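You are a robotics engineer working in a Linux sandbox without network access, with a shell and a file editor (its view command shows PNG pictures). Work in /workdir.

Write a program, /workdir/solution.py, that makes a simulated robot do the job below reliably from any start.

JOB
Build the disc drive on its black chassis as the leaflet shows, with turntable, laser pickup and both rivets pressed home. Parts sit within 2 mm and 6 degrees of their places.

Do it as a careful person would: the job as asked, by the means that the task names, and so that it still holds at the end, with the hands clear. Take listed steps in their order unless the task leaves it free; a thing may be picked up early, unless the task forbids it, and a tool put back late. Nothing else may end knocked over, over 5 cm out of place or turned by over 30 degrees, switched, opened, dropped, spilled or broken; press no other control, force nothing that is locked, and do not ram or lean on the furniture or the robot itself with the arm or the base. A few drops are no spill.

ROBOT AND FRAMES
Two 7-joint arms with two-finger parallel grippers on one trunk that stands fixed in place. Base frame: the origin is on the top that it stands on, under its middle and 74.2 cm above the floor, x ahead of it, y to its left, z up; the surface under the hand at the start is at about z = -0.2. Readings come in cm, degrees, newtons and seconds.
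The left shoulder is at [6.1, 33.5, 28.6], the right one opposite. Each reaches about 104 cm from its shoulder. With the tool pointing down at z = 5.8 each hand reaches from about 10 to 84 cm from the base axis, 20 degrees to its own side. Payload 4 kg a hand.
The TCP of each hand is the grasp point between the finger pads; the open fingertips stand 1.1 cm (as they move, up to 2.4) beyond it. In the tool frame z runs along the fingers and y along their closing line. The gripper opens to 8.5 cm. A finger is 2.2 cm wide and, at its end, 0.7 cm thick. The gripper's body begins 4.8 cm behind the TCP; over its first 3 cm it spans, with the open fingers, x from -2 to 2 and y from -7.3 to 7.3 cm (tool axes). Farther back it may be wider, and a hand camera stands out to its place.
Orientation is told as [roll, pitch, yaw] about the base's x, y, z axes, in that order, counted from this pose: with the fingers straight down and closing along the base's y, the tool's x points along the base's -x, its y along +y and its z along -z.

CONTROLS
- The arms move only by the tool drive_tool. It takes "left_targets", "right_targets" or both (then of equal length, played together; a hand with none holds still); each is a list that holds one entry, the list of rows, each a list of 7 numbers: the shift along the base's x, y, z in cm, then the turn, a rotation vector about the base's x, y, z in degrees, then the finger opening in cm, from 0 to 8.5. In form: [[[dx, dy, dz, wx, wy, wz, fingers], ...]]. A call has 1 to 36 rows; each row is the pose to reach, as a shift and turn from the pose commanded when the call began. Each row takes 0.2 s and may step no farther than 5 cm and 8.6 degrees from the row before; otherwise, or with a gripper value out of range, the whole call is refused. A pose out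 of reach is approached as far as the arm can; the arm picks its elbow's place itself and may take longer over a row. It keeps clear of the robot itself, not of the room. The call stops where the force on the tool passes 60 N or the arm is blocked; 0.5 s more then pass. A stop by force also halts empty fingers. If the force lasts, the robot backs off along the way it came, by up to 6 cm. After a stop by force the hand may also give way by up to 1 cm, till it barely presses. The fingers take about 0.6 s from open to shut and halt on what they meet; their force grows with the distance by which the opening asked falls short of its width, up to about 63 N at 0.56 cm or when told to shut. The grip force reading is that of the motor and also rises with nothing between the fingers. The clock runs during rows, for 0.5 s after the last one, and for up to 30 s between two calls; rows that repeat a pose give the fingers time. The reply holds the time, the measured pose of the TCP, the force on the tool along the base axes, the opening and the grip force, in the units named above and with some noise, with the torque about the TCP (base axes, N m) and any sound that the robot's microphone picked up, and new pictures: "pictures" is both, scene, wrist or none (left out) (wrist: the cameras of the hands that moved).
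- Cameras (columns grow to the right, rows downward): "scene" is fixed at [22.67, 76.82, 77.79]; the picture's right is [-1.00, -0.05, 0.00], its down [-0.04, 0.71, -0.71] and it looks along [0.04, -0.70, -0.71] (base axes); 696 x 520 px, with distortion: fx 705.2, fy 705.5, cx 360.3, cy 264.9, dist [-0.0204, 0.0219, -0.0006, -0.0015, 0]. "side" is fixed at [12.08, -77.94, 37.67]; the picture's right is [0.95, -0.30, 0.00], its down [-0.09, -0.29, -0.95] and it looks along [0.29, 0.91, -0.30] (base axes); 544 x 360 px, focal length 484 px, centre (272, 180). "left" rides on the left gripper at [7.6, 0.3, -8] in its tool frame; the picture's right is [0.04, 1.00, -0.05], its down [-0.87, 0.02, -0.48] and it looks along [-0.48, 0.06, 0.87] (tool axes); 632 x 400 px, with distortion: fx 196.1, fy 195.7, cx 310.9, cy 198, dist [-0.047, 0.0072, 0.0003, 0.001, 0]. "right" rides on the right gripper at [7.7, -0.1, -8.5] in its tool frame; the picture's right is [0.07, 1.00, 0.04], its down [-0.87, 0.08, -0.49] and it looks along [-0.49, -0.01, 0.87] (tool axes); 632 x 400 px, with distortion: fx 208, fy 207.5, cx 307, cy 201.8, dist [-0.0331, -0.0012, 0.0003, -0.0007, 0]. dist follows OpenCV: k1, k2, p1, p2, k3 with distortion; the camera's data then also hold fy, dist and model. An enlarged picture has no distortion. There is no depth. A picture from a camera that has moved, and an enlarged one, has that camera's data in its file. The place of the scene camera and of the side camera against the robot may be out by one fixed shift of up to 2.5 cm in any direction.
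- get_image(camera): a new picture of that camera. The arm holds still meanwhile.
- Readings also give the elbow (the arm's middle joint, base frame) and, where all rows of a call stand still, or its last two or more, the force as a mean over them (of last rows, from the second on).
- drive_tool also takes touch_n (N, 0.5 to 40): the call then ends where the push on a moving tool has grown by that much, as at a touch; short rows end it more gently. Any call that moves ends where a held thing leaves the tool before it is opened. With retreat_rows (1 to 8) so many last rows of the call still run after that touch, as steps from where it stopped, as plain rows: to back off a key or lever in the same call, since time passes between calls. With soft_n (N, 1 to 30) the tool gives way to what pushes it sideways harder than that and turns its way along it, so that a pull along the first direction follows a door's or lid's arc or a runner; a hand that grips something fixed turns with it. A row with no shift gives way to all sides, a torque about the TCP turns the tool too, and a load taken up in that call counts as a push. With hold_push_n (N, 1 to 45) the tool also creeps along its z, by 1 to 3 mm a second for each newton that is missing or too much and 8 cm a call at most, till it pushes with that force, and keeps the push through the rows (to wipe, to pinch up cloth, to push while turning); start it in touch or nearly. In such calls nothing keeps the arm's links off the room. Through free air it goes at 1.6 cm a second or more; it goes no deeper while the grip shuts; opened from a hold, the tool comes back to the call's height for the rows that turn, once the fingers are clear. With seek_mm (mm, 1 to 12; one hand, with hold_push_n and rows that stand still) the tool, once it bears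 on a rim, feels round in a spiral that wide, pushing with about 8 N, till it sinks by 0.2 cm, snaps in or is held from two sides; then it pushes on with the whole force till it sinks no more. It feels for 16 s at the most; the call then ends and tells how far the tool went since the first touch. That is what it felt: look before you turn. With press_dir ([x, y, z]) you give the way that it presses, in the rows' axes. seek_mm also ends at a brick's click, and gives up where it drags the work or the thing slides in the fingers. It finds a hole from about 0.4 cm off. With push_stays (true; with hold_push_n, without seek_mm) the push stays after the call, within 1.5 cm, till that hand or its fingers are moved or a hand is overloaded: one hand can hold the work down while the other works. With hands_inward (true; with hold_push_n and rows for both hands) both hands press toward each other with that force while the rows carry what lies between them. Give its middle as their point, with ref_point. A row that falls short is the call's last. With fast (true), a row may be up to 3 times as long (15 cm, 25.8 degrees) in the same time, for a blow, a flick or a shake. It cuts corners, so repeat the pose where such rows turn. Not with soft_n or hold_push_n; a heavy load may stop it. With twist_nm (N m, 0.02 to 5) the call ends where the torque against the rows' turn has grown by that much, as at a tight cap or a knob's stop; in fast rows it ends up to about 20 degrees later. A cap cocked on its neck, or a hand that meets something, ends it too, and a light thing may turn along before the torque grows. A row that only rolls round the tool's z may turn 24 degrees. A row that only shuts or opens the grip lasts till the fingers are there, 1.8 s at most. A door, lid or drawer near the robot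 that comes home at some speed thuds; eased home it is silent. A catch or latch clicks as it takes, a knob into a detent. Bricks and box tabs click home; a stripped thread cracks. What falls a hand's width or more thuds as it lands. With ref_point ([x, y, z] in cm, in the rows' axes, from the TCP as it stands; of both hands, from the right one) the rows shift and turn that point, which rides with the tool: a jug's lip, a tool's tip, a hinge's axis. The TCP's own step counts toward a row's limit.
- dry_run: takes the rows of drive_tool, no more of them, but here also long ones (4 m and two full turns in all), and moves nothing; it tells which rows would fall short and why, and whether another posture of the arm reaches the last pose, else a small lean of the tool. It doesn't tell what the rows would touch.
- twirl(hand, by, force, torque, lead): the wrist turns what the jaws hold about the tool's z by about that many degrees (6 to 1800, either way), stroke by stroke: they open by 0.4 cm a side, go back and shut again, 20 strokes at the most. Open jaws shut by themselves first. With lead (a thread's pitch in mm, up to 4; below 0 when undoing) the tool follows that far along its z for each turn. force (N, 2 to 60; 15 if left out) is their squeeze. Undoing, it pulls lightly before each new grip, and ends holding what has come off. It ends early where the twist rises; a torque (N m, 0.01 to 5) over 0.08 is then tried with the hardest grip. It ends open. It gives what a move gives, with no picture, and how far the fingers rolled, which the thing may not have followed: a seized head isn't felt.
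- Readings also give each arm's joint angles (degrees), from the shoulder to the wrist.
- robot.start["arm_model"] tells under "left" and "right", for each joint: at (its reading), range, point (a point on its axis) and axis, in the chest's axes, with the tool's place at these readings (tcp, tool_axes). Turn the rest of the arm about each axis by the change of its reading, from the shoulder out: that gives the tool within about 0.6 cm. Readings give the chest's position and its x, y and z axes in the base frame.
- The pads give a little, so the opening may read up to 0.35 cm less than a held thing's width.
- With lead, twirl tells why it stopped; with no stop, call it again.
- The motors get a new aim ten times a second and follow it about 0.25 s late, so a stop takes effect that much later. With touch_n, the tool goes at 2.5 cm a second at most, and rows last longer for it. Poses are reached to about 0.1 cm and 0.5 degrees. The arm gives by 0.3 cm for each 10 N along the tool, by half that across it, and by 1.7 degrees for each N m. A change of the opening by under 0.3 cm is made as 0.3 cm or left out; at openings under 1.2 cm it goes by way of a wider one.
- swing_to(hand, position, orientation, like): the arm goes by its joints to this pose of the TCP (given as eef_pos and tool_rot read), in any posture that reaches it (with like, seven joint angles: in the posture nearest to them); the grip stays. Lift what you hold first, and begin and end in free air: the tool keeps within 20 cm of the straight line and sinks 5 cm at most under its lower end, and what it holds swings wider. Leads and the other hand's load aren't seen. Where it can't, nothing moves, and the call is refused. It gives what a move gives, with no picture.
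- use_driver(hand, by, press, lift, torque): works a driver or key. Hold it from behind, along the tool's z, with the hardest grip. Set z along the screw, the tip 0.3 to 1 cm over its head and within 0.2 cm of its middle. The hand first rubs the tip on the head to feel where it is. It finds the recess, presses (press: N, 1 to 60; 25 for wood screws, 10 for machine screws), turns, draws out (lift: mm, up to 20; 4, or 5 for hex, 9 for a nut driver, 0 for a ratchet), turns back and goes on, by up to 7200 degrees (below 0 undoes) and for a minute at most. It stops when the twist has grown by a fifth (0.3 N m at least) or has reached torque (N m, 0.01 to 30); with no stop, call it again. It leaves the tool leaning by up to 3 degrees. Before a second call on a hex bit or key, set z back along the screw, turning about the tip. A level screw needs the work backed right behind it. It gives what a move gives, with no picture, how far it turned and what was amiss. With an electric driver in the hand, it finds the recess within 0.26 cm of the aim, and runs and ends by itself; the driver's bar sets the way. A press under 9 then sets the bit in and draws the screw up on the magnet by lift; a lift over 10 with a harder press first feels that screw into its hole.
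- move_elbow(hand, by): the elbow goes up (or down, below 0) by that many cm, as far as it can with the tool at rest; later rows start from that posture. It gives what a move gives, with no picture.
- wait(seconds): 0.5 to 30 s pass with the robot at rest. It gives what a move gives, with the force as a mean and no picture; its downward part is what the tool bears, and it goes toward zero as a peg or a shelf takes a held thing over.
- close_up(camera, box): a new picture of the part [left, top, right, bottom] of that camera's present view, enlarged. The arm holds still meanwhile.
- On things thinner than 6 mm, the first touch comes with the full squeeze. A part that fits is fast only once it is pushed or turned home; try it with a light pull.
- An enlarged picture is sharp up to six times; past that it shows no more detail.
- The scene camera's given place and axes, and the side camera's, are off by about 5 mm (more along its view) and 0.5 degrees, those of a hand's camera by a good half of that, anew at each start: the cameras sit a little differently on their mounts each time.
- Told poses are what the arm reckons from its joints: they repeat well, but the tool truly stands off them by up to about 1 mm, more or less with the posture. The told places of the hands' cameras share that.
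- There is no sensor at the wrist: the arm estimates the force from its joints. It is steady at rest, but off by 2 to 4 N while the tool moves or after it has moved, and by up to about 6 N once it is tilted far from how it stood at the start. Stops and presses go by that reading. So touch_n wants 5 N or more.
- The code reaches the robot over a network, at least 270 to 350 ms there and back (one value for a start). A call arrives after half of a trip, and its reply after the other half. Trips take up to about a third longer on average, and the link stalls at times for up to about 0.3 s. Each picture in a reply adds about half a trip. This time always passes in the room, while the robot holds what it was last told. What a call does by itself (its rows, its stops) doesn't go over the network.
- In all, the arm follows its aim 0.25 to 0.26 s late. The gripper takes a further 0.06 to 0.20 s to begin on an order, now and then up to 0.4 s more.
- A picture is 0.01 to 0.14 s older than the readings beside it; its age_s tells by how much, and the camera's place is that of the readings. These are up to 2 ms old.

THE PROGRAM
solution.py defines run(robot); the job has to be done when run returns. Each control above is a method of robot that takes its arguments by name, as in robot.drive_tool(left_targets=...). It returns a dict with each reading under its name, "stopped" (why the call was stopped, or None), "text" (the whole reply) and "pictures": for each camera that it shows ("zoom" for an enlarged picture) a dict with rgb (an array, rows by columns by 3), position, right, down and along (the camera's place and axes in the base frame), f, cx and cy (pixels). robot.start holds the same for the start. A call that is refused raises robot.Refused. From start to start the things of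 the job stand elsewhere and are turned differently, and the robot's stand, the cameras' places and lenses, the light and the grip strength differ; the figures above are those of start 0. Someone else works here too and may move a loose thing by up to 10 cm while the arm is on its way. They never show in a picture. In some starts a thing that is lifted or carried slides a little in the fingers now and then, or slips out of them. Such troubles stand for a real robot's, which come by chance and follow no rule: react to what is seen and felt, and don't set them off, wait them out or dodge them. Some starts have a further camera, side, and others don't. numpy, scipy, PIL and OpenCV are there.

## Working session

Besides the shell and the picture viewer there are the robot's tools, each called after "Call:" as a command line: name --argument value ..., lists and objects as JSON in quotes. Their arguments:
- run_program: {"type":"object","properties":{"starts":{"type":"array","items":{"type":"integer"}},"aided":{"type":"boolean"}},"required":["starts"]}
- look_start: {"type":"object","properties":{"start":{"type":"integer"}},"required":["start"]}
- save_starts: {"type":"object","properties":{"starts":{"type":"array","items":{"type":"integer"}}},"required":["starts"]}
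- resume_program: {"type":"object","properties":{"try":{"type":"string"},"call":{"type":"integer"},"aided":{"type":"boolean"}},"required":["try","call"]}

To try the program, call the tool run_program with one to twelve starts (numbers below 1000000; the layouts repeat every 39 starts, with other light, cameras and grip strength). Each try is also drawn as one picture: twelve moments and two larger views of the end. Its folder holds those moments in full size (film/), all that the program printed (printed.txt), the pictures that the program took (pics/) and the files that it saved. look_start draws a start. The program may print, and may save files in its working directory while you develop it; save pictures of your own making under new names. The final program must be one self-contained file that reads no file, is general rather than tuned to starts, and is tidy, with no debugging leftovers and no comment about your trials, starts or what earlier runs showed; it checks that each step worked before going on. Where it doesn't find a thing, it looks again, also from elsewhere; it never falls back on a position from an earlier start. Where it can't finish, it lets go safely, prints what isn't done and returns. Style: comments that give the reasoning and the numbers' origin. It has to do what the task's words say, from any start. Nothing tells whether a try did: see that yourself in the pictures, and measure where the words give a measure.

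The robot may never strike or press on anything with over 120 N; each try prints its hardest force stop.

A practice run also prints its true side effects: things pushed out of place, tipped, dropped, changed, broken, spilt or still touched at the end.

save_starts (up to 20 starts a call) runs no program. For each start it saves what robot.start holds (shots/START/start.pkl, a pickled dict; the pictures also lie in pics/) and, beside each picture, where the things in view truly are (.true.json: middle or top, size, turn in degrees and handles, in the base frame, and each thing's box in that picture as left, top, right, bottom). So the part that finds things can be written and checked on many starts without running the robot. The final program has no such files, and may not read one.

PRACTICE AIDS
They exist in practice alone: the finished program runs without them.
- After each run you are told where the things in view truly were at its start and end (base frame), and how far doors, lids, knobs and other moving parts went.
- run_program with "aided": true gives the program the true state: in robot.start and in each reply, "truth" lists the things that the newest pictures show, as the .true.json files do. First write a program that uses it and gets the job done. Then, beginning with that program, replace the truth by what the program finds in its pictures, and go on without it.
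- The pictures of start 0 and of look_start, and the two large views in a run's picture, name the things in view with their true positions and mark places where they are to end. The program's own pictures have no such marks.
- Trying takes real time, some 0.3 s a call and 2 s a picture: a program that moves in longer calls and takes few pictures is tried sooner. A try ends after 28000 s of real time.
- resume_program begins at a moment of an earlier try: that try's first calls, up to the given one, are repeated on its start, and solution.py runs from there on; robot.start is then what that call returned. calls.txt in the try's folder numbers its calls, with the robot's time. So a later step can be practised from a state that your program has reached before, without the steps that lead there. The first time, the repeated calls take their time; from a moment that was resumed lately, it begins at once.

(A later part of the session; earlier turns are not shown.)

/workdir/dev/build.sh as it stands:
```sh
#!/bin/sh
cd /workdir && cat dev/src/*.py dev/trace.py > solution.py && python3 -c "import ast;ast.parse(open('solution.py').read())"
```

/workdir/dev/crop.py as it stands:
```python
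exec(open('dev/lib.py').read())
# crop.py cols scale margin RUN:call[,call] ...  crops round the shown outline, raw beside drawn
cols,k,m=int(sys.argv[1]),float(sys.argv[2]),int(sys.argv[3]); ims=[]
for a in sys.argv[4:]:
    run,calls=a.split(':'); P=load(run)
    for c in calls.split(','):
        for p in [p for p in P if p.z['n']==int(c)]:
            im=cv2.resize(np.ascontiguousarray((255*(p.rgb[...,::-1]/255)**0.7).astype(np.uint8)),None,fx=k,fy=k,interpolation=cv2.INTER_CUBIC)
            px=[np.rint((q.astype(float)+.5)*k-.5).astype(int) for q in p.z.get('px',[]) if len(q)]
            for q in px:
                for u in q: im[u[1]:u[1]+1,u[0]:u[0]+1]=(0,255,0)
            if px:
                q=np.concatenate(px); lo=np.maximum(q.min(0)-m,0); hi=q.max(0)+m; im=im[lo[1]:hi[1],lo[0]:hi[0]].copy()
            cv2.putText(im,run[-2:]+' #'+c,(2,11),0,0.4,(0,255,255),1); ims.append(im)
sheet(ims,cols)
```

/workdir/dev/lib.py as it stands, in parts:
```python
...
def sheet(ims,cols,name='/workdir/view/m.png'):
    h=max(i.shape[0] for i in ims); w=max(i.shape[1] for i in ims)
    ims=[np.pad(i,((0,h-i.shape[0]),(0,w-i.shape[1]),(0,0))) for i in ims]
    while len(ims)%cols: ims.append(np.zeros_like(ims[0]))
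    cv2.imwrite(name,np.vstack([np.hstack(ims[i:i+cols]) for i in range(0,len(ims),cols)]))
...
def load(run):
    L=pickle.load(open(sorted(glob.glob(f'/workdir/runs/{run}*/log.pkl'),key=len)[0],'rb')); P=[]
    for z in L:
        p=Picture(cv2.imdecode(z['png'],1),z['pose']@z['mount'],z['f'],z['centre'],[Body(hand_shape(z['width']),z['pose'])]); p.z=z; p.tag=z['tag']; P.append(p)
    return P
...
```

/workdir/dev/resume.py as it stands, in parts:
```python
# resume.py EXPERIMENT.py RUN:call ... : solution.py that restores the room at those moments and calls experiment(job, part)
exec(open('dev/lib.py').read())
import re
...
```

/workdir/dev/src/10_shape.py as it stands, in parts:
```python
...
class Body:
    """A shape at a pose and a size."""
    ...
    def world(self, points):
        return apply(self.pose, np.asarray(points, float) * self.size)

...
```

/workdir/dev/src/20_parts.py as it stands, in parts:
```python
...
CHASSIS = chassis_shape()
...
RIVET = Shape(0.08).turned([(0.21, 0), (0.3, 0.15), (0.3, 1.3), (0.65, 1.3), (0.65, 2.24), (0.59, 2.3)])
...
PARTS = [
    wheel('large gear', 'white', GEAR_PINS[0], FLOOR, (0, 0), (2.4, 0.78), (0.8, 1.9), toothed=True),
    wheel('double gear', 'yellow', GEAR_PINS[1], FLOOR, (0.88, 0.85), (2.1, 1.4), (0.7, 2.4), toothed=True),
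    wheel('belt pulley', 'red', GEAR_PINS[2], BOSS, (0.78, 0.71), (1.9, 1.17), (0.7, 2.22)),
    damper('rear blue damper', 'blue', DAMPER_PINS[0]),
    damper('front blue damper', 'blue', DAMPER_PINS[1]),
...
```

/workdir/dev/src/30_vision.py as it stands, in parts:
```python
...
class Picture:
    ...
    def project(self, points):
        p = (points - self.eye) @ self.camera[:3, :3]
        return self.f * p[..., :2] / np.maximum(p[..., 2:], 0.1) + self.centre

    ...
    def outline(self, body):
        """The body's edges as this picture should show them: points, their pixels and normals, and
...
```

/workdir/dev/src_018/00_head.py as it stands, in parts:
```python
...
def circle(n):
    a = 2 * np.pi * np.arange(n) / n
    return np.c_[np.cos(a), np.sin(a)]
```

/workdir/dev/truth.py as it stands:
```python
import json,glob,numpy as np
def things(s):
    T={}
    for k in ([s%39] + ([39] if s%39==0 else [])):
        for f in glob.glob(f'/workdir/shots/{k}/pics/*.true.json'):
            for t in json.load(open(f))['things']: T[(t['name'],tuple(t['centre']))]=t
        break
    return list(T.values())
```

```bash
cd /workdir && cat > /tmp/t.py <<'E'
exec(open('dev/lib.py').read())
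ims=[]
for run in '022_start136','023_start122':
    P=load(run); ch=Body(CHASSIS,*[p for p in P if 'refit' in p.tag][0].z['bodies'][0])
    for q in P:
        if 'refit' in q.tag: ch=Body(CHASSIS,*q.z['bodies'][0]); continue
        rv=Body(RIVET,*q.z['bodies'][0]); hole=np.array(PARTS[-2].seat)+(0,0,1.3); k=4
        if rv.lowest>ch.world(hole)[2]: continue
        im=cv2.resize((255*(q.rgb[...,::-1]/255)**0.6).astype(np.uint8),None,fx=k,fy=k,interpolation=cv2.INTER_CUBIC)
        ring=q.project(ch.world(hole+np.c_[0.335*circle(16),[0]*16])); q.blockers=[]; px=q.outline(rv)[1]
        for pts,c in((ring,(0,255,255)),(px,(255,0,255))):
            for u in np.rint((pts+.5)*k-.5).astype(int): im[u[1]:u[1]+2,u[0]:u[0]+2]=c
        m=((np.r_[ring,px].min(0)+np.r_[ring,px].max(0))/2*k).astype(int); im=np.pad(im,((300,300),(300,300),(0,0)))[m[1]+300-150:m[1]+300+150,m[0]+300-90:m[0]+300+90].copy()
        cv2.putText(im,'%s #%d'%(run[-3:],q.z['n']),(2,11),0,0.4,(0,255,255),1); ims.append(im)
sheet(ims,8)
E
python3 /tmp/t.py; dev/lg 023_start122 | grep -a '^  #' | sed 's/ q \[[^]]*\]//; s/ [0-9]*\/[0-9]*s / /' | cut -c1-150 | head -7
```

```text
  #4 r drive 3  [34.56 -1.62 9.04] [0.8 78.1 113.9] F [-3 0.4 -0.9] w 1.22 22.2  
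  #7 r drive 2  [34.4 -1.36 8.15] [-15.8 87 97.2] F [-1.5 -0.4 -0.8] w 1.22 21.5  
  #8 r drive 36 {'touch_n': 7} [34.42 -1.32 7.64] [-19.4 87.8 93.6] F [-2.6 0.9 5.4] w 1.22 21.9  
  #10 r drive 1 {'touch_n': 7} [34.42 -1.32 7.63] [-20.9 87.8 92.1] F [-2.7 1 7.1] w 1.22 21.9  
  #11 r drive 3  [34.46 -1.37 8.92] [-8.4 87.3 104.6] F [-1.8 -0.1 -0.2] w 1.22 21.6  
  #14 r drive 2  [34.57 -1.47 8.31] [-10 87 103] F [-1.8 0.5 0.4] w 1.22 22  
  #15 r drive 1  [34.57 -1.45 8.3] [-9.3 86.9 103.7] F [-1.9 0.4 0.3] w 1.22 22.1  
```

View /workdir/view/m.png

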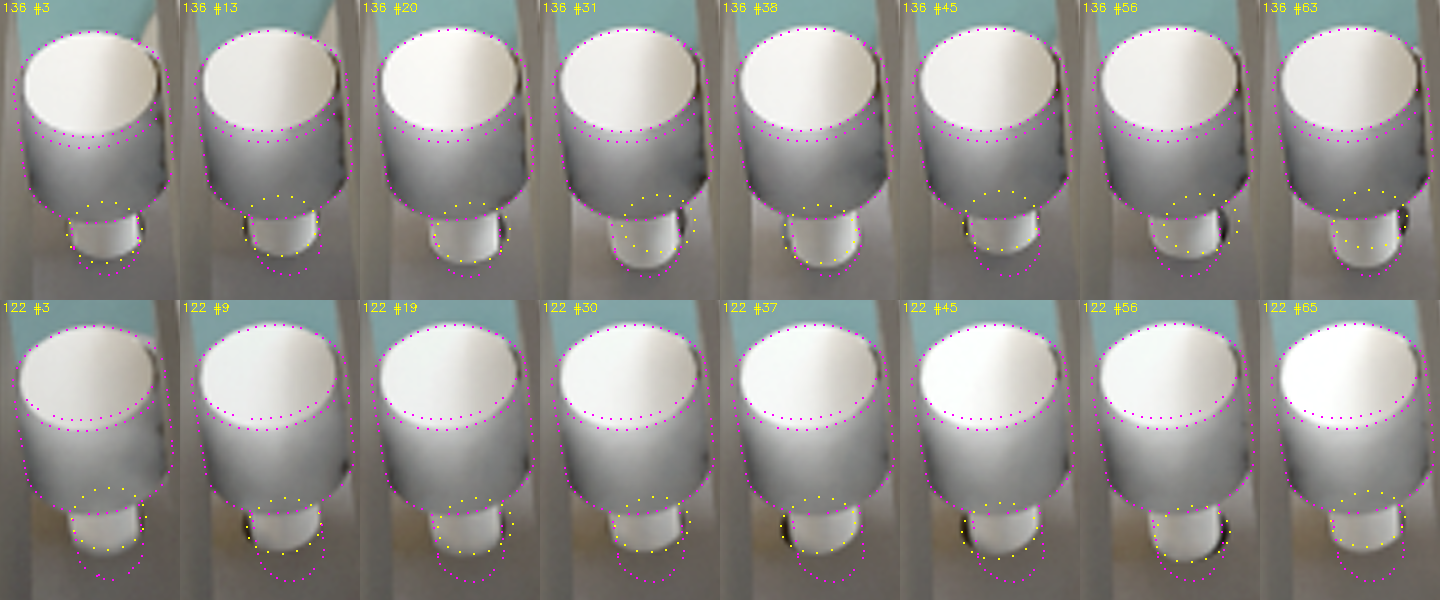

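```bash
cd /workdir; cat > dev/span <<'E'
#!/bin/sh
/workdir/dev/lg $1 | awk -v a=$2 -v b=$3 '/^  #/{n=substr($1,2)+0} n>=a&&n<=b' | grep -av '^grounded' | sed "s/ q \[[^]]*\]//; s/ [0-9]*\/[0-9]*s / /; s/'press_dir[^}]*//; s/ drive / /" | cut -c1-${4:-170}
E
chmod +x dev/span; dev/span 019_start136 500 518 | grep -av '^in hand' ; dev/span 019_start124 421 437 | grep -av '^in hand'; python3 dev/crop.py 6 3 40 019_start136:505,506,507,516,517,518 019_start124:423,424,425,434,435,436,437,438,439,440 | head -3
```

```text
  #502 l 1  [31.31 -12.08 9.5] [1 66.4 43.1] F [0.8 0.4 -0.7] w 1.24 31  
  #503 l 7 {'touch_n': 14} [31.32 -12.1 8.85] [0.8 66.6 42.8] F [2.7 3.2 4.8] w 1.24 30.4  
down [0.02 -0.05 0.86 -0.24 0.23 -0.11] entry 1.26 lift 0.63
load [1.9 2.8 5.5]
  #504 l 1  [31.33 -12.09 8.85] [0.8 66.7 42.9] F [2.9 3.3 5.1] w 1.24 30.1  
  #505 l 1  [31.36 -11.97 8.65] [1.3 66.2 43.4] F [1.5 3.2 -0.4] w 2.19 0.2  
  #506 l 3  [31.28 -11.94 12.09] [1.4 66.2 43.4] F [3.7 1.9 -3.3] w 2.24 0.2  
behold 0.62 0.76 16.15 [0 0 0.68 1.17 1.85 0]
  #508 l 1  [31.31 -11.95 12.08] [1.8 65.7 43.8] F [3.5 3.6 -3.6] w 0 64.7  
  #509 l 9  [29.69 -13.49 11.38] [-0.1 0 44] F [1.8 1.5 -1.6] w 0 64.6  
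  #510 l 1  [29.73 -13.44 11.35] [0 0 44] F [1.9 1.6 -1.6] w 0 65.1  
  #511 l 13 {'touch_n': 7} [29.75 -13.47 10.67] [0 0 44] F [0.9 2.4 1.1] w 0 65.1 TOUCH 
touched [0.04 0.01 1 0.04 -0.03 -0.07]
  #512 l 4 {'hold_push_n': 12 } [29.72 -13.44 10.65] [-0.5 0.1 44] F [1.3 -0.2 12.5] w 0 78.6  
  #513 l 4 {'hold_push_n': 22 } [29.72 -13.43 10.63] [-0.8 0.2 44] F [0.2 1.4 22.7] w 0 78.2  
  #514 l 4 {'hold_push_n': 32 } [29.71 -13.42 10.62] [-1.2 0.3 44] F [-0.3 2.1 34] w 0 78.9  
  #515 l 4 {'hold_push_n': 39 } [29.72 -13.41 10.6] [-1.5 0.4 44] F [-1 4.7 42.8] w 0 78.8  
  #516 l 4 {'hold_push_n': 45 } [29.71 -13.4 10.59] [-1.8 0.4 44] F [-1.4 5 49] w 0 78.6  
pressed [0 0.08 0.92 -1.53 -0.99 -0.06] 45
  #517 l 3  [29.74 -13.42 10.65] [-0.3 0 44] F [0.2 1.2 5.8] w 0 78  
  #518 l 3  [29.66 -13.31 13.34] [0 0 44] F [1.9 2.3 -0.2] w 0 64.6  
behold 0.1 0.07 -57.53 [0 0 0.07 0.79 2.36 0]
  #421 r 1  [32.23 0.93 9.56] [-0.6 68.5 -46.8] F [3.5 3.9 4] w 1.37 22  
  #422 r 1  [32.23 0.92 9.55] [-0.7 68.6 -46.9] F [2.3 3.3 -0.9] w 2.38 0  
  #423 r 3  [32.2 0.93 12.81] [-0.6 68.5 -46.8] F [3.4 2.5 -1.4] w 2.38 0.1  
behold 0.56 0.74 16.96 [0 0 0.91 0.55 0.71 0]
  #425 r 1  [32.2 0.93 12.77] [-0.8 68.1 -47] F [3.6 2.2 -1] w 0 62.8  
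  #426 r 9  [30.69 2.5 12.29] [-0.2 -0.2 -50.5] F [1.9 0.3 -1] w 0 63.1  
  #427 r 1  [30.63 2.55 12.2] [-0.3 -0.1 -50.4] F [1.4 0.5 -1] w 0 62.5  
  #428 r 14 {'touch_n': 7} [30.62 2.56 11.72] [-0.3 -0.1 -50.4] F [0.5 1.1 -0.2] w 0 67.8 TOUCH 
touched [-0.04 0.02 1.19 -0.28 0.07 0.28]
  #429 r 4 {'hold_push_n': 12 } [30.62 2.53 11.69] [0.1 0 -50.4] F [0 0.2 12.3] w 0 69.1  
  #430 r 4 {'hold_push_n': 22 } [30.6 2.53 11.68] [0.5 0 -50.5] F [-0.2 -1.3 24] w 0 68.8  
  #431 r 4 {'hold_push_n': 32 } [30.62 2.53 11.64] [0.7 0.1 -50.4] F [-1.6 -1.7 33.6] w 0 68.6  
  #432 r 4 {'hold_push_n': 39 } [30.62 2.53 11.64] [0.9 0.1 -50.5] F [-1.6 -2.4 41.4] w 0 68.4  
  #433 r 4 {'hold_push_n': 45 } [30.62 2.52 11.63] [1.2 0.2 -50.5] F [-2.8 -2.3 48.9] w 0 68.8  
pressed [-0.04 -0.02 1.1 0.9 -0.9 0.18] 45
  #434 r 3  [30.73 2.6 11.95] [-0.3 -0.1 -50.4] F [0.8 0.8 -0.2] w 0 63.3  
  #435 r 3  [30.72 2.6 15.02] [-0.2 -0.1 -50.4] F [0.8 1.1 -1] w 0 62.9  
behold 0.22 0.2 -42.43 [0 0 1.84 -8.9 -7.76 -0.04]
  #437 r 6  [35.71 -3.7 13.1] [19.3 10.8 -28.2] F [-0.2 1.2 0.3] w 8.53 0  
behold 0.42 0.53 0.23 [0.01 -0.01 0.83 1.12 5.57 0]
```

View /workdir/view/m.png

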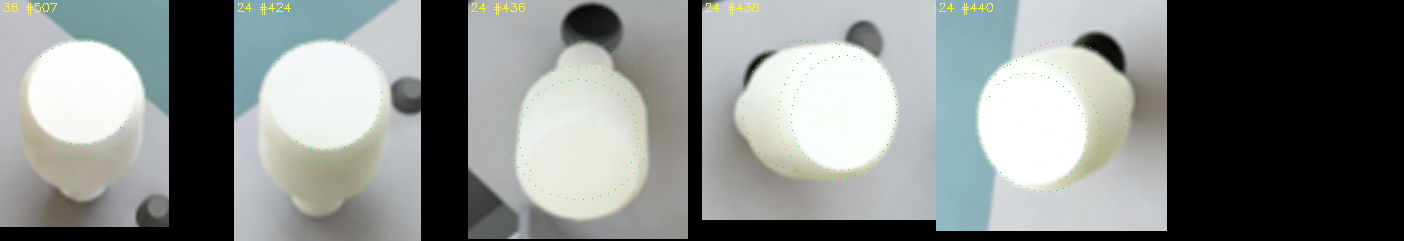

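```bash
cd /workdir && sh dev/build.sh; wc dev/src/*.py; cat dev/src/90_job.py
```

```text
    88    289   2187 dev/src/00_head.py
   181    947   7925 dev/src/10_shape.py
   156   1191   8748 dev/src/20_parts.py
   298   2123  16547 dev/src/30_vision.py
   261   1864  13702 dev/src/40_arm.py
   148   1040   8089 dev/src/50_room.py
   129    767   6687 dev/src/60_setup.py
   186   1117   9772 dev/src/70_survey.py
   191   1615  11515 dev/src/80_plan.py
   353   2015  17922 dev/src/90_job.py
  1991  12968 103094 total


# ------------------------------------------------------------------------------------------------
# The job
# ------------------------------------------------------------------------------------------------

TOUCH = 7       # the force reading is off by up to 4 N on the move
PRESSES = 12, 22, 32, 39, 45    # push fits take up to about 36 N; 45 is the most that the arm holds
FAILURES = 11   # how often a part may go wrong before the job is given up
# How a part may have moved between the pads, along the closing line as y: as they shut on it; and
# since then not at all, by sliding up or down, or also by turning.
ON_GRIPPING = (0.08, 0.15, 0.04, 0.1, 0.1, 0.5), (0.2, 0.2, 0.08, 1, 4, 0.5)
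ON_THE_WAY = (0.003, 0.003, 0.003, 0.03, 0.03, 0.1), (0.003, 0.003, 0.5, 0.03, 0.03, 0.1), (0.1, 0.05, 0.2, 1.5, 6, 0.5)


class Job:
    def __init__(self, room):
        self.room, self.survey = room, Survey(room)
        self.size = room.things['chassis'].size

    # Seats

    def seat(self, part):
        return Body(part.shape, self.room.things['chassis'].pose @ shift(self.size * np.array(part.seat)), self.size)

    def seat_for(self, part, body):
        """The body in its seat, turned no more than it needs to be."""
        seat = self.seat(part)
        if not part.shape.round:
            return body.at(min(alike(seat), key=lambda pose: norm(change(body.pose, pose)[3:])))
        end = np.sign(body.axis[2]) if part.shape.twofold else 1
        upright = body.at(moved(body.pose, turned=swing(body.axis, end * Z)))
        return body.at(moved(upright.pose, seat.middle - upright.middle))

    def off_seat(self, part, body):
        """How far a body is beside its seat, above it and turned from it."""
        goal = self.seat_for(part, body)
        off = body.middle - goal.middle
        return norm(off[:2]), off[2], norm(change(goal.pose, body.pose)[3:])

    def on_pin(self, part, body):
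        aside, above, turned = self.off_seat(part, body)
        return aside < 0.25 and turned < 12 and -0.35 < above < 0.8 * self.size * part.entry

    # Looking

    def refit_chassis(self, part):
        """Seen by the same camera from the same pose as the held part, so their errors cancel."""
        room, chassis = self.room, self.room.things['chassis']
        picture = room.see(self.seat(part).middle, 9, 'chassis')
        picture.blockers.append(room.arm.load)
        found = fit([picture], chassis, (0.3, 0.3, 0.1, 0.1, 0.1, 1), 0.25)
        dbg('chassis', found.match, found.score, change(chassis.pose, found.body.pose))
        show(picture, found.body)
        if found.match < 0.3:
            raise Trouble("the chassis isn't where it was")
        room.things['chassis'] = found.body

    def in_hand(self, part, freedoms, gain=1.2):
        """Measures how the part sits in the fingers. A wider freedom has to fit better by this gain."""
        arm, best = self.room.arm, None
        picture = self.room.see_part(part, arm.load)
        expected, axes = arm.load, turn((heading(arm.pose[:3, 1]) - 90) * Z)[:3, :3]
        for freedom in freedoms:
            found = refit(picture, expected, freedom, (0, -0.45, 0.45, 0.9) if freedom[2] > 0.1 else (0,), axes)
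            dbg('in hand', found.match, found.rim, found.score, change(expected.pose, found.body.pose))
            if not best or found.match > gain * best.match:
                best = found
        show(picture, best.body)
        if best.match < 0.25:
            raise Trouble("the %s doesn't show between the fingers" % part.name)
        arm.held = best.body.at(inv(arm.pose) @ best.body.pose)

    def behold(self, part):
        """Measures how a part sits on its pin, from where the hand is, or else from better places."""
        room, eyes = self.room, []
        goal = self.seat_for(part, room.things[part])
        for _ in range(3):
            if eyes:
                room.view_from(goal.middle, 16 + goal.radius, unlike=eyes + [goal.middle + Z])
            picture = room.see_part(part, goal)
            eyes.append(picture.eye)
            found = refit(picture, goal, (0.01, 0.01, 0.5, 3, 3, 1), np.arange(0, 0.8 * part.entry, 0.4))
            dbg('behold', found.match, found.rim, found.score, change(goal.pose, found.body.pose))
            show(picture, found.body)
            if found.match > 0.42 and self.on_pin(part, found.body):
                room.things[part] = found.body
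                return
        self.survey.lose(part, goal.middle)
        raise Trouble("the %s didn't stay in its seat" % part.name)

    # Handling

    def come_down(self, part, goal):
        arm = self.room.arm
        touched = arm.straight(goal, 0.3, touch_n=TOUCH)
        if not arm.near(goal, 0.2 if touched else 0.3, 2):
            if touched:
                self.survey.lose(part, self.room.things[part].middle)
            raise Trouble("the fingers didn't get down to the %s" % part.name)

    def take_hold(self, part, plan):
        """0.4 less than its width holds a rigid part with 20 to 40 N. A damper gets only a few newtons:
        squeezed by a tenth, its hole is narrower than its pin. Fingers that shut farther than the part
        is wide have got no more than its brink, so it lies lower than it seemed to."""
        room, arm = self.room, plan.arm
        squeezes, enough = ((0.08, 0.12, 0.17, 0.3), 1.3) if part.soft else ((0.4, 0.5, 0.7), 7)
        for squeeze in squeezes:
            arm.fingers(plan.width - squeeze)
            dbg('gripped', plan.width, arm.width, arm.grip)
            if arm.grip > enough and (part.soft or arm.width > plan.width - 0.3 * squeeze):
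                return
            arm.fingers(plan.pick.opening)
            if not part.soft:
                height = arm.pose[2, 3]
                if arm.straight(moved(arm.command, -0.25 * Z), 0.06, touch_n=TOUCH):
                    arm.straight(moved(arm.command, 0.1 * Z))
                room.things[part] = room.things[part].at(moved(room.things[part].pose, (arm.pose[2, 3] - height) * Z))
        raise Trouble('the fingers missed the %s' % part.name)

    def pick(self, part, plan):
        room, arm, body = self.room, plan.arm, self.room.things[part]
        arm.fingers(plan.pick.opening)
        room.travel(arm, poised(plan.pick.pose))
        picture = room.see_part(part, body)
        found = fit([picture], body, (0.13, 0.13, 0.06, 0.1, 0.1, 1), 0.25)
        dbg('before grip', found.match, found.rim, found.score, change(body.pose, found.body.pose))
        show(picture, found.body)
        if found.match < 0.3:
            self.survey.lose(part, body.middle)
            raise Trouble("the %s isn't where it was" % part.name)
        if found.score > 20:    # else too little of it shows to improve on what is known
            room.things[part] = found.body
        goal = room.things[part].pose @ inv(body.pose) @ plan.pick.pose
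        if not arm.near(poised(goal), 0.2 * (plan.pick.opening - plan.width), 1):
            arm.settle(poised(goal), 0.1)
        self.come_down(part, goal)
        self.take_hold(part, plan)
        arm.held = body.at(inv(arm.pose) @ room.things.pop(part).pose)
        self.in_hand(part, ON_GRIPPING)
        arm.straight(moved(arm.pose, LIFT * Z), 1)

    def let_go(self, part, opening):
        arm = self.room.arm
        self.room.things[part], arm.held = arm.load, None
        arm.fingers(opening)
        arm.straight(moved(arm.pose, 3.5 * Z), 1.2)

    def set_down(self, part, goals, place):
        room, arm = self.room, self.room.arm
        room.travel(arm, moved(place.pose, goals.hover * Z))
        arm.straight(moved(place.pose, place.lift * Z), 0.2, touch_n=TOUCH)
        self.let_go(part, place.opening)
        self.survey.lost_at[part] = room.things[part].middle

    def nudge(self, part):
        room = self.room
        push = plan_nudge(room, part)
        if not push:
            raise Trouble("the fingers can't get at the %s" % part.name)
        arm, opening, start, end = push
        dbg('nudge', arm.side, opening, change(start, end))
        arm.fingers(opening)
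        room.travel(arm, poised(start))
        self.come_down(part, start)
        arm.straight(end, 0.4, touch_n=TOUCH)
        self.survey.lose(part, room.things[part].middle + change(start, arm.pose)[:3])
        arm.straight(moved(arm.pose, 3.5 * Z - 0.3 * unit(change(start, end)[:3])), 1.2)

    def lower(self, part, goal, lift, sway):
        """Lowers the held part onto its pin, till lift above the tool's goal; tells whether it went on.

        The fits are closer than the arm is true, and a part sticks on its chamfer rather than slide down
        it. So over the first 0.6 the tool sways, along the petals of a flower.
        """
        arm, entry = self.room.arm, self.size * part.entry
        t = np.linspace(0, 1, 36)
        path = sway * np.sin(8 * np.pi * t)[:, None] * circle(36)
        stop = sway and arm.drive([moved(goal, step) for step in np.c_[path, np.maximum(entry + 0.1 - 0.7 * t, lift)]], touch_n=TOUCH)
        dbg('swayed', change(goal, arm.pose))
        if sway:    # it may have given way in the fingers before the arm felt anything, so the camera has to tell
            self.in_hand(part, ON_THE_WAY, gain=1.05)
            dbg('half', *self.off_seat(part, arm.load))
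            if not self.on_pin(part, arm.load):
                return False
        arm.straight(moved(goal, lift * Z), 0.15, touch_n=TOUCH)
        dbg('down', change(goal, arm.pose), 'entry', entry, 'lift', lift)
        return arm.pose[2, 3] - goal[2, 3] < max(entry - 0.33, lift + 0.12)

    def feel_in(self, part):
        """Lets the held part feel round for its way in; tells whether it found it."""
        arm = self.room.arm
        arm.drive([arm.command] * 2, hold_push_n=10, seek_mm=3, press_dir=[0, 0, -1])
        self.in_hand(part, ON_THE_WAY)
        dbg('sought', *self.off_seat(part, arm.load))
        return self.off_seat(part, arm.load)[1] < self.size * part.entry - 0.3

    def insert(self, part, goals, place):
        """Lines the part up over its seat by sight and lowers it. If it comes to bear on the pin or the
        rim it is lined up afresh, and at last made to feel for the way in."""
        room, arm, entry = self.room, self.room.arm, self.size * part.entry
        room.travel(arm, moved(place.pose, goals.hover * Z))
        for attempt in range(3):
            self.in_hand(part, ON_THE_WAY, gain=1 if attempt else 1.2)
            self.refit_chassis(part)
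            goal = self.seat_for(part, arm.load).pose @ inv(arm.held.pose)
            if norm(change(place.pose, goal)[3:]) > 12:
                raise Trouble('the %s has turned in the fingers' % part.name)
            arm.settle(moved(goal, (entry + 0.3) * Z), 0.05)
            unloaded = arm.force
            # A part that was pushed up in the fingers doesn't take them deeper than was planned.
            lift = min(place.lift + max(place.pose[2, 3] - goal[2, 3] - 0.1, 0), entry / 2)
            sway = 0.15 if attempt or part.shape in (RIVET, DAMPER) else 0
            if self.lower(part, goal, lift, sway) or attempt == 2 and not part.soft and self.feel_in(part):
                dbg('load', arm.force - unloaded)
                if norm(arm.force - unloaded) > 5:      # lest the arm, which gives 0.015 to the N, spring as it lets go
                    arm.straight(moved(arm.command, 0.015 * (arm.force - unloaded)))
                return self.let_go(part, place.opening)
            if not arm.holding:
                raise Trouble('the %s slipped out' % part.name)
            arm.straight(moved(goal, goals.hover * Z), 0.6)
        raise Trouble("the %s doesn't go in" % part.name)

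    def press(self, part, forces):
        """Presses the part down with the fingertips, harder each time till it snaps home.
        Tells how far above its seat it then feels."""
        room, seat = self.room, self.seat(part)
        height, gap = self.size * np.array(part.face)
        top = moved(seat.pose, (height + fingertip(gap)) * Z)
        tools = np.array([top @ turn(yaw * Z) @ DOWN for yaw in range(0, 360, 15 if part.shape.round else 180)])
        arm = room.arm
        gaps = room.clearances(hand_balls(gap, arm.mount), tools, part, far=0.5).min(1)
        tool = tools[np.argmin(posture_costs(arm, tools) + arm.effort(tools) - 20 * gaps)]
        arm.fingers(gap)
        above = moved(tool, (self.size * part.entry + 0.5) * Z)
        room.travel(arm, above)
        arm.settle(above, 0.08)
        # Under load the arm also bends away from its shoulder, and drags the part askew with 0.3 of the
        # force. A push that leans as much toward the shoulder comes out straight.
        way, snaps = -unit(Z + 0.3 * unit((tool[:3, 3] - arm.shoulder) * (1, 1, 0))), arm.snaps
        arm.straight(moved(tool, -0.2 * Z), 0.15, touch_n=TOUCH)
        dbg('touched', change(tool, arm.pose))
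        for force in forces:
            arm.drive([arm.command] * 4, hold_push_n=force, press_dir=way.tolist())
            if arm.snaps > snaps:
                break
        dbg('pressed', change(tool, arm.pose), force)
        felt = arm.pose[2, 3] - tool[2, 3]
        arm.straight(moved(arm.command, -(0.06 * force + 0.3) * way), 1)    # as far as the arm gave way
        arm.straight(moved(arm.command, 3 * Z), 1.2)
        return felt

    # Steps

    def snaps(self):
        return sum(arm.snaps for arm in self.room.arms)

    def bring(self, part, whim):
        """Gets a part onto its pin. One that can't go there in one grip is first put down in the open,
        and one that can't be gripped is first pushed out of its corner."""
        room = self.room
        for _ in range(4):
            body = self.survey.inspect(part)
            dbg('lies', body.middle, angle(body.axis, Z), body.lowest - room.table)
            if self.on_pin(part, body):
                return
            for goals, put in ((seat_goals(part, self.seat(part)), self.insert),
                               (resting_goals(room, part, body), self.set_down)):
                plan = plan_move(room, part, goals, whim)
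                if plan:
                    dbg('plan', put == self.insert, plan.cost, plan.arm.side, angle(plan.pick.pose[:3, 2], -Z), angle(plan.place.pose[:3, 2], -Z), plan.place.lift)
                    self.pick(part, plan)
                    put(part, goals, plan.place)
                    if put == self.insert:
                        return self.behold(part)
                    break
            else:
                self.nudge(part)
        raise Trouble("the %s doesn't come to lie handily" % part.name)

    def send_home(self, part, snaps):
        """Takes a part that is on its pin all the way down. A push fit is home once it has been heard
        to snap; snaps is the count from before the part was touched."""
        things = self.room.things
        if part.push_fit:
            self.press(part, PRESSES if self.snaps() == snaps else PRESSES[:2])
            self.behold(part)
            if self.snaps() == snaps:
                raise Trouble("the %s hasn't snapped home" % part.name)
        else:
            _, above, turned = self.off_seat(part, things[part])
            if (above > 0.2 or turned > 5) and self.press(part, PRESSES[:1]) > 0.2:
                raise Trouble("the %s doesn't go all the way down" % part.name)
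        things[part] = self.seat_for(part, things[part])
        if part.shape is BRIDGE:    # a hand that brings a rivet may see more of it than of the chassis
            things['chassis'] = Body(CHASSIS.joined(things.pop(part).shape, part.seat), things['chassis'].pose, self.size)

    def recover(self, part):
        """Frees the hand after trouble: what it still holds is set down, what it lost is noted as lost."""
        room, arm = self.room, self.room.arm
        if arm.held and arm.holding:
            arm.straight(moved(arm.pose, 3 * Z), 1)
            goals = resting_goals(room, part, arm.held)
            place = plan_release(room, part, arm.width + 0.2, goals)
            try:
                if place and arm.holding:
                    return self.set_down(part, goals, place)
            except Trouble:
                pass
        if arm.held:
            if arm.holding:
                arm.straight(moved(arm.pose, (room.table - arm.load.lowest) * Z), 0.4, touch_n=TOUCH)
            self.survey.lose(part, arm.load.middle)
            arm.held = None
        arm.fingers(arm.width + 0.5)
        if room.clearances(room.bulk(arm), arm.pose[None]).min() < 2:
            arm.straight(moved(arm.pose, 3 * Z), 1.5)

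    def install(self, part):
        snaps = self.snaps()
        for failures in range(FAILURES):
            dbg('==', part.name, failures)
            try:
                if failures % 3 == 2:       # something else may have been moved into the way
                    self.room.park()
                    self.survey.take_stock()
                self.bring(part, whim=min(failures, 2))
                self.send_home(part, snaps)
                return self.survey.loose.remove(part)
            except (Trouble, self.room.arm.robot.Refused) as trouble:
                print('Trying again: %s.' % trouble)
                dbg('TROUBLE', trouble)
                self.recover(part)
        raise Trouble("the %s couldn't be fitted" % part.name)


def run(robot):
    room = Room(robot)
    loose = PARTS
    try:
        set_up(room)
        job = Job(room)
        loose = job.survey.loose
        job.survey.take_stock()
        for part in PARTS:
            job.install(part)
    except (Trouble, robot.Refused) as trouble:
        print('Stopped: %s.' % trouble)
    try:
        room.park()
    except (Trouble, robot.Refused) as trouble:
        print('Not parked: %s.' % trouble)
    print('Not done: %s.' % ', '.join(part.name for part in loose) if loose else 'The drive is built.')
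```

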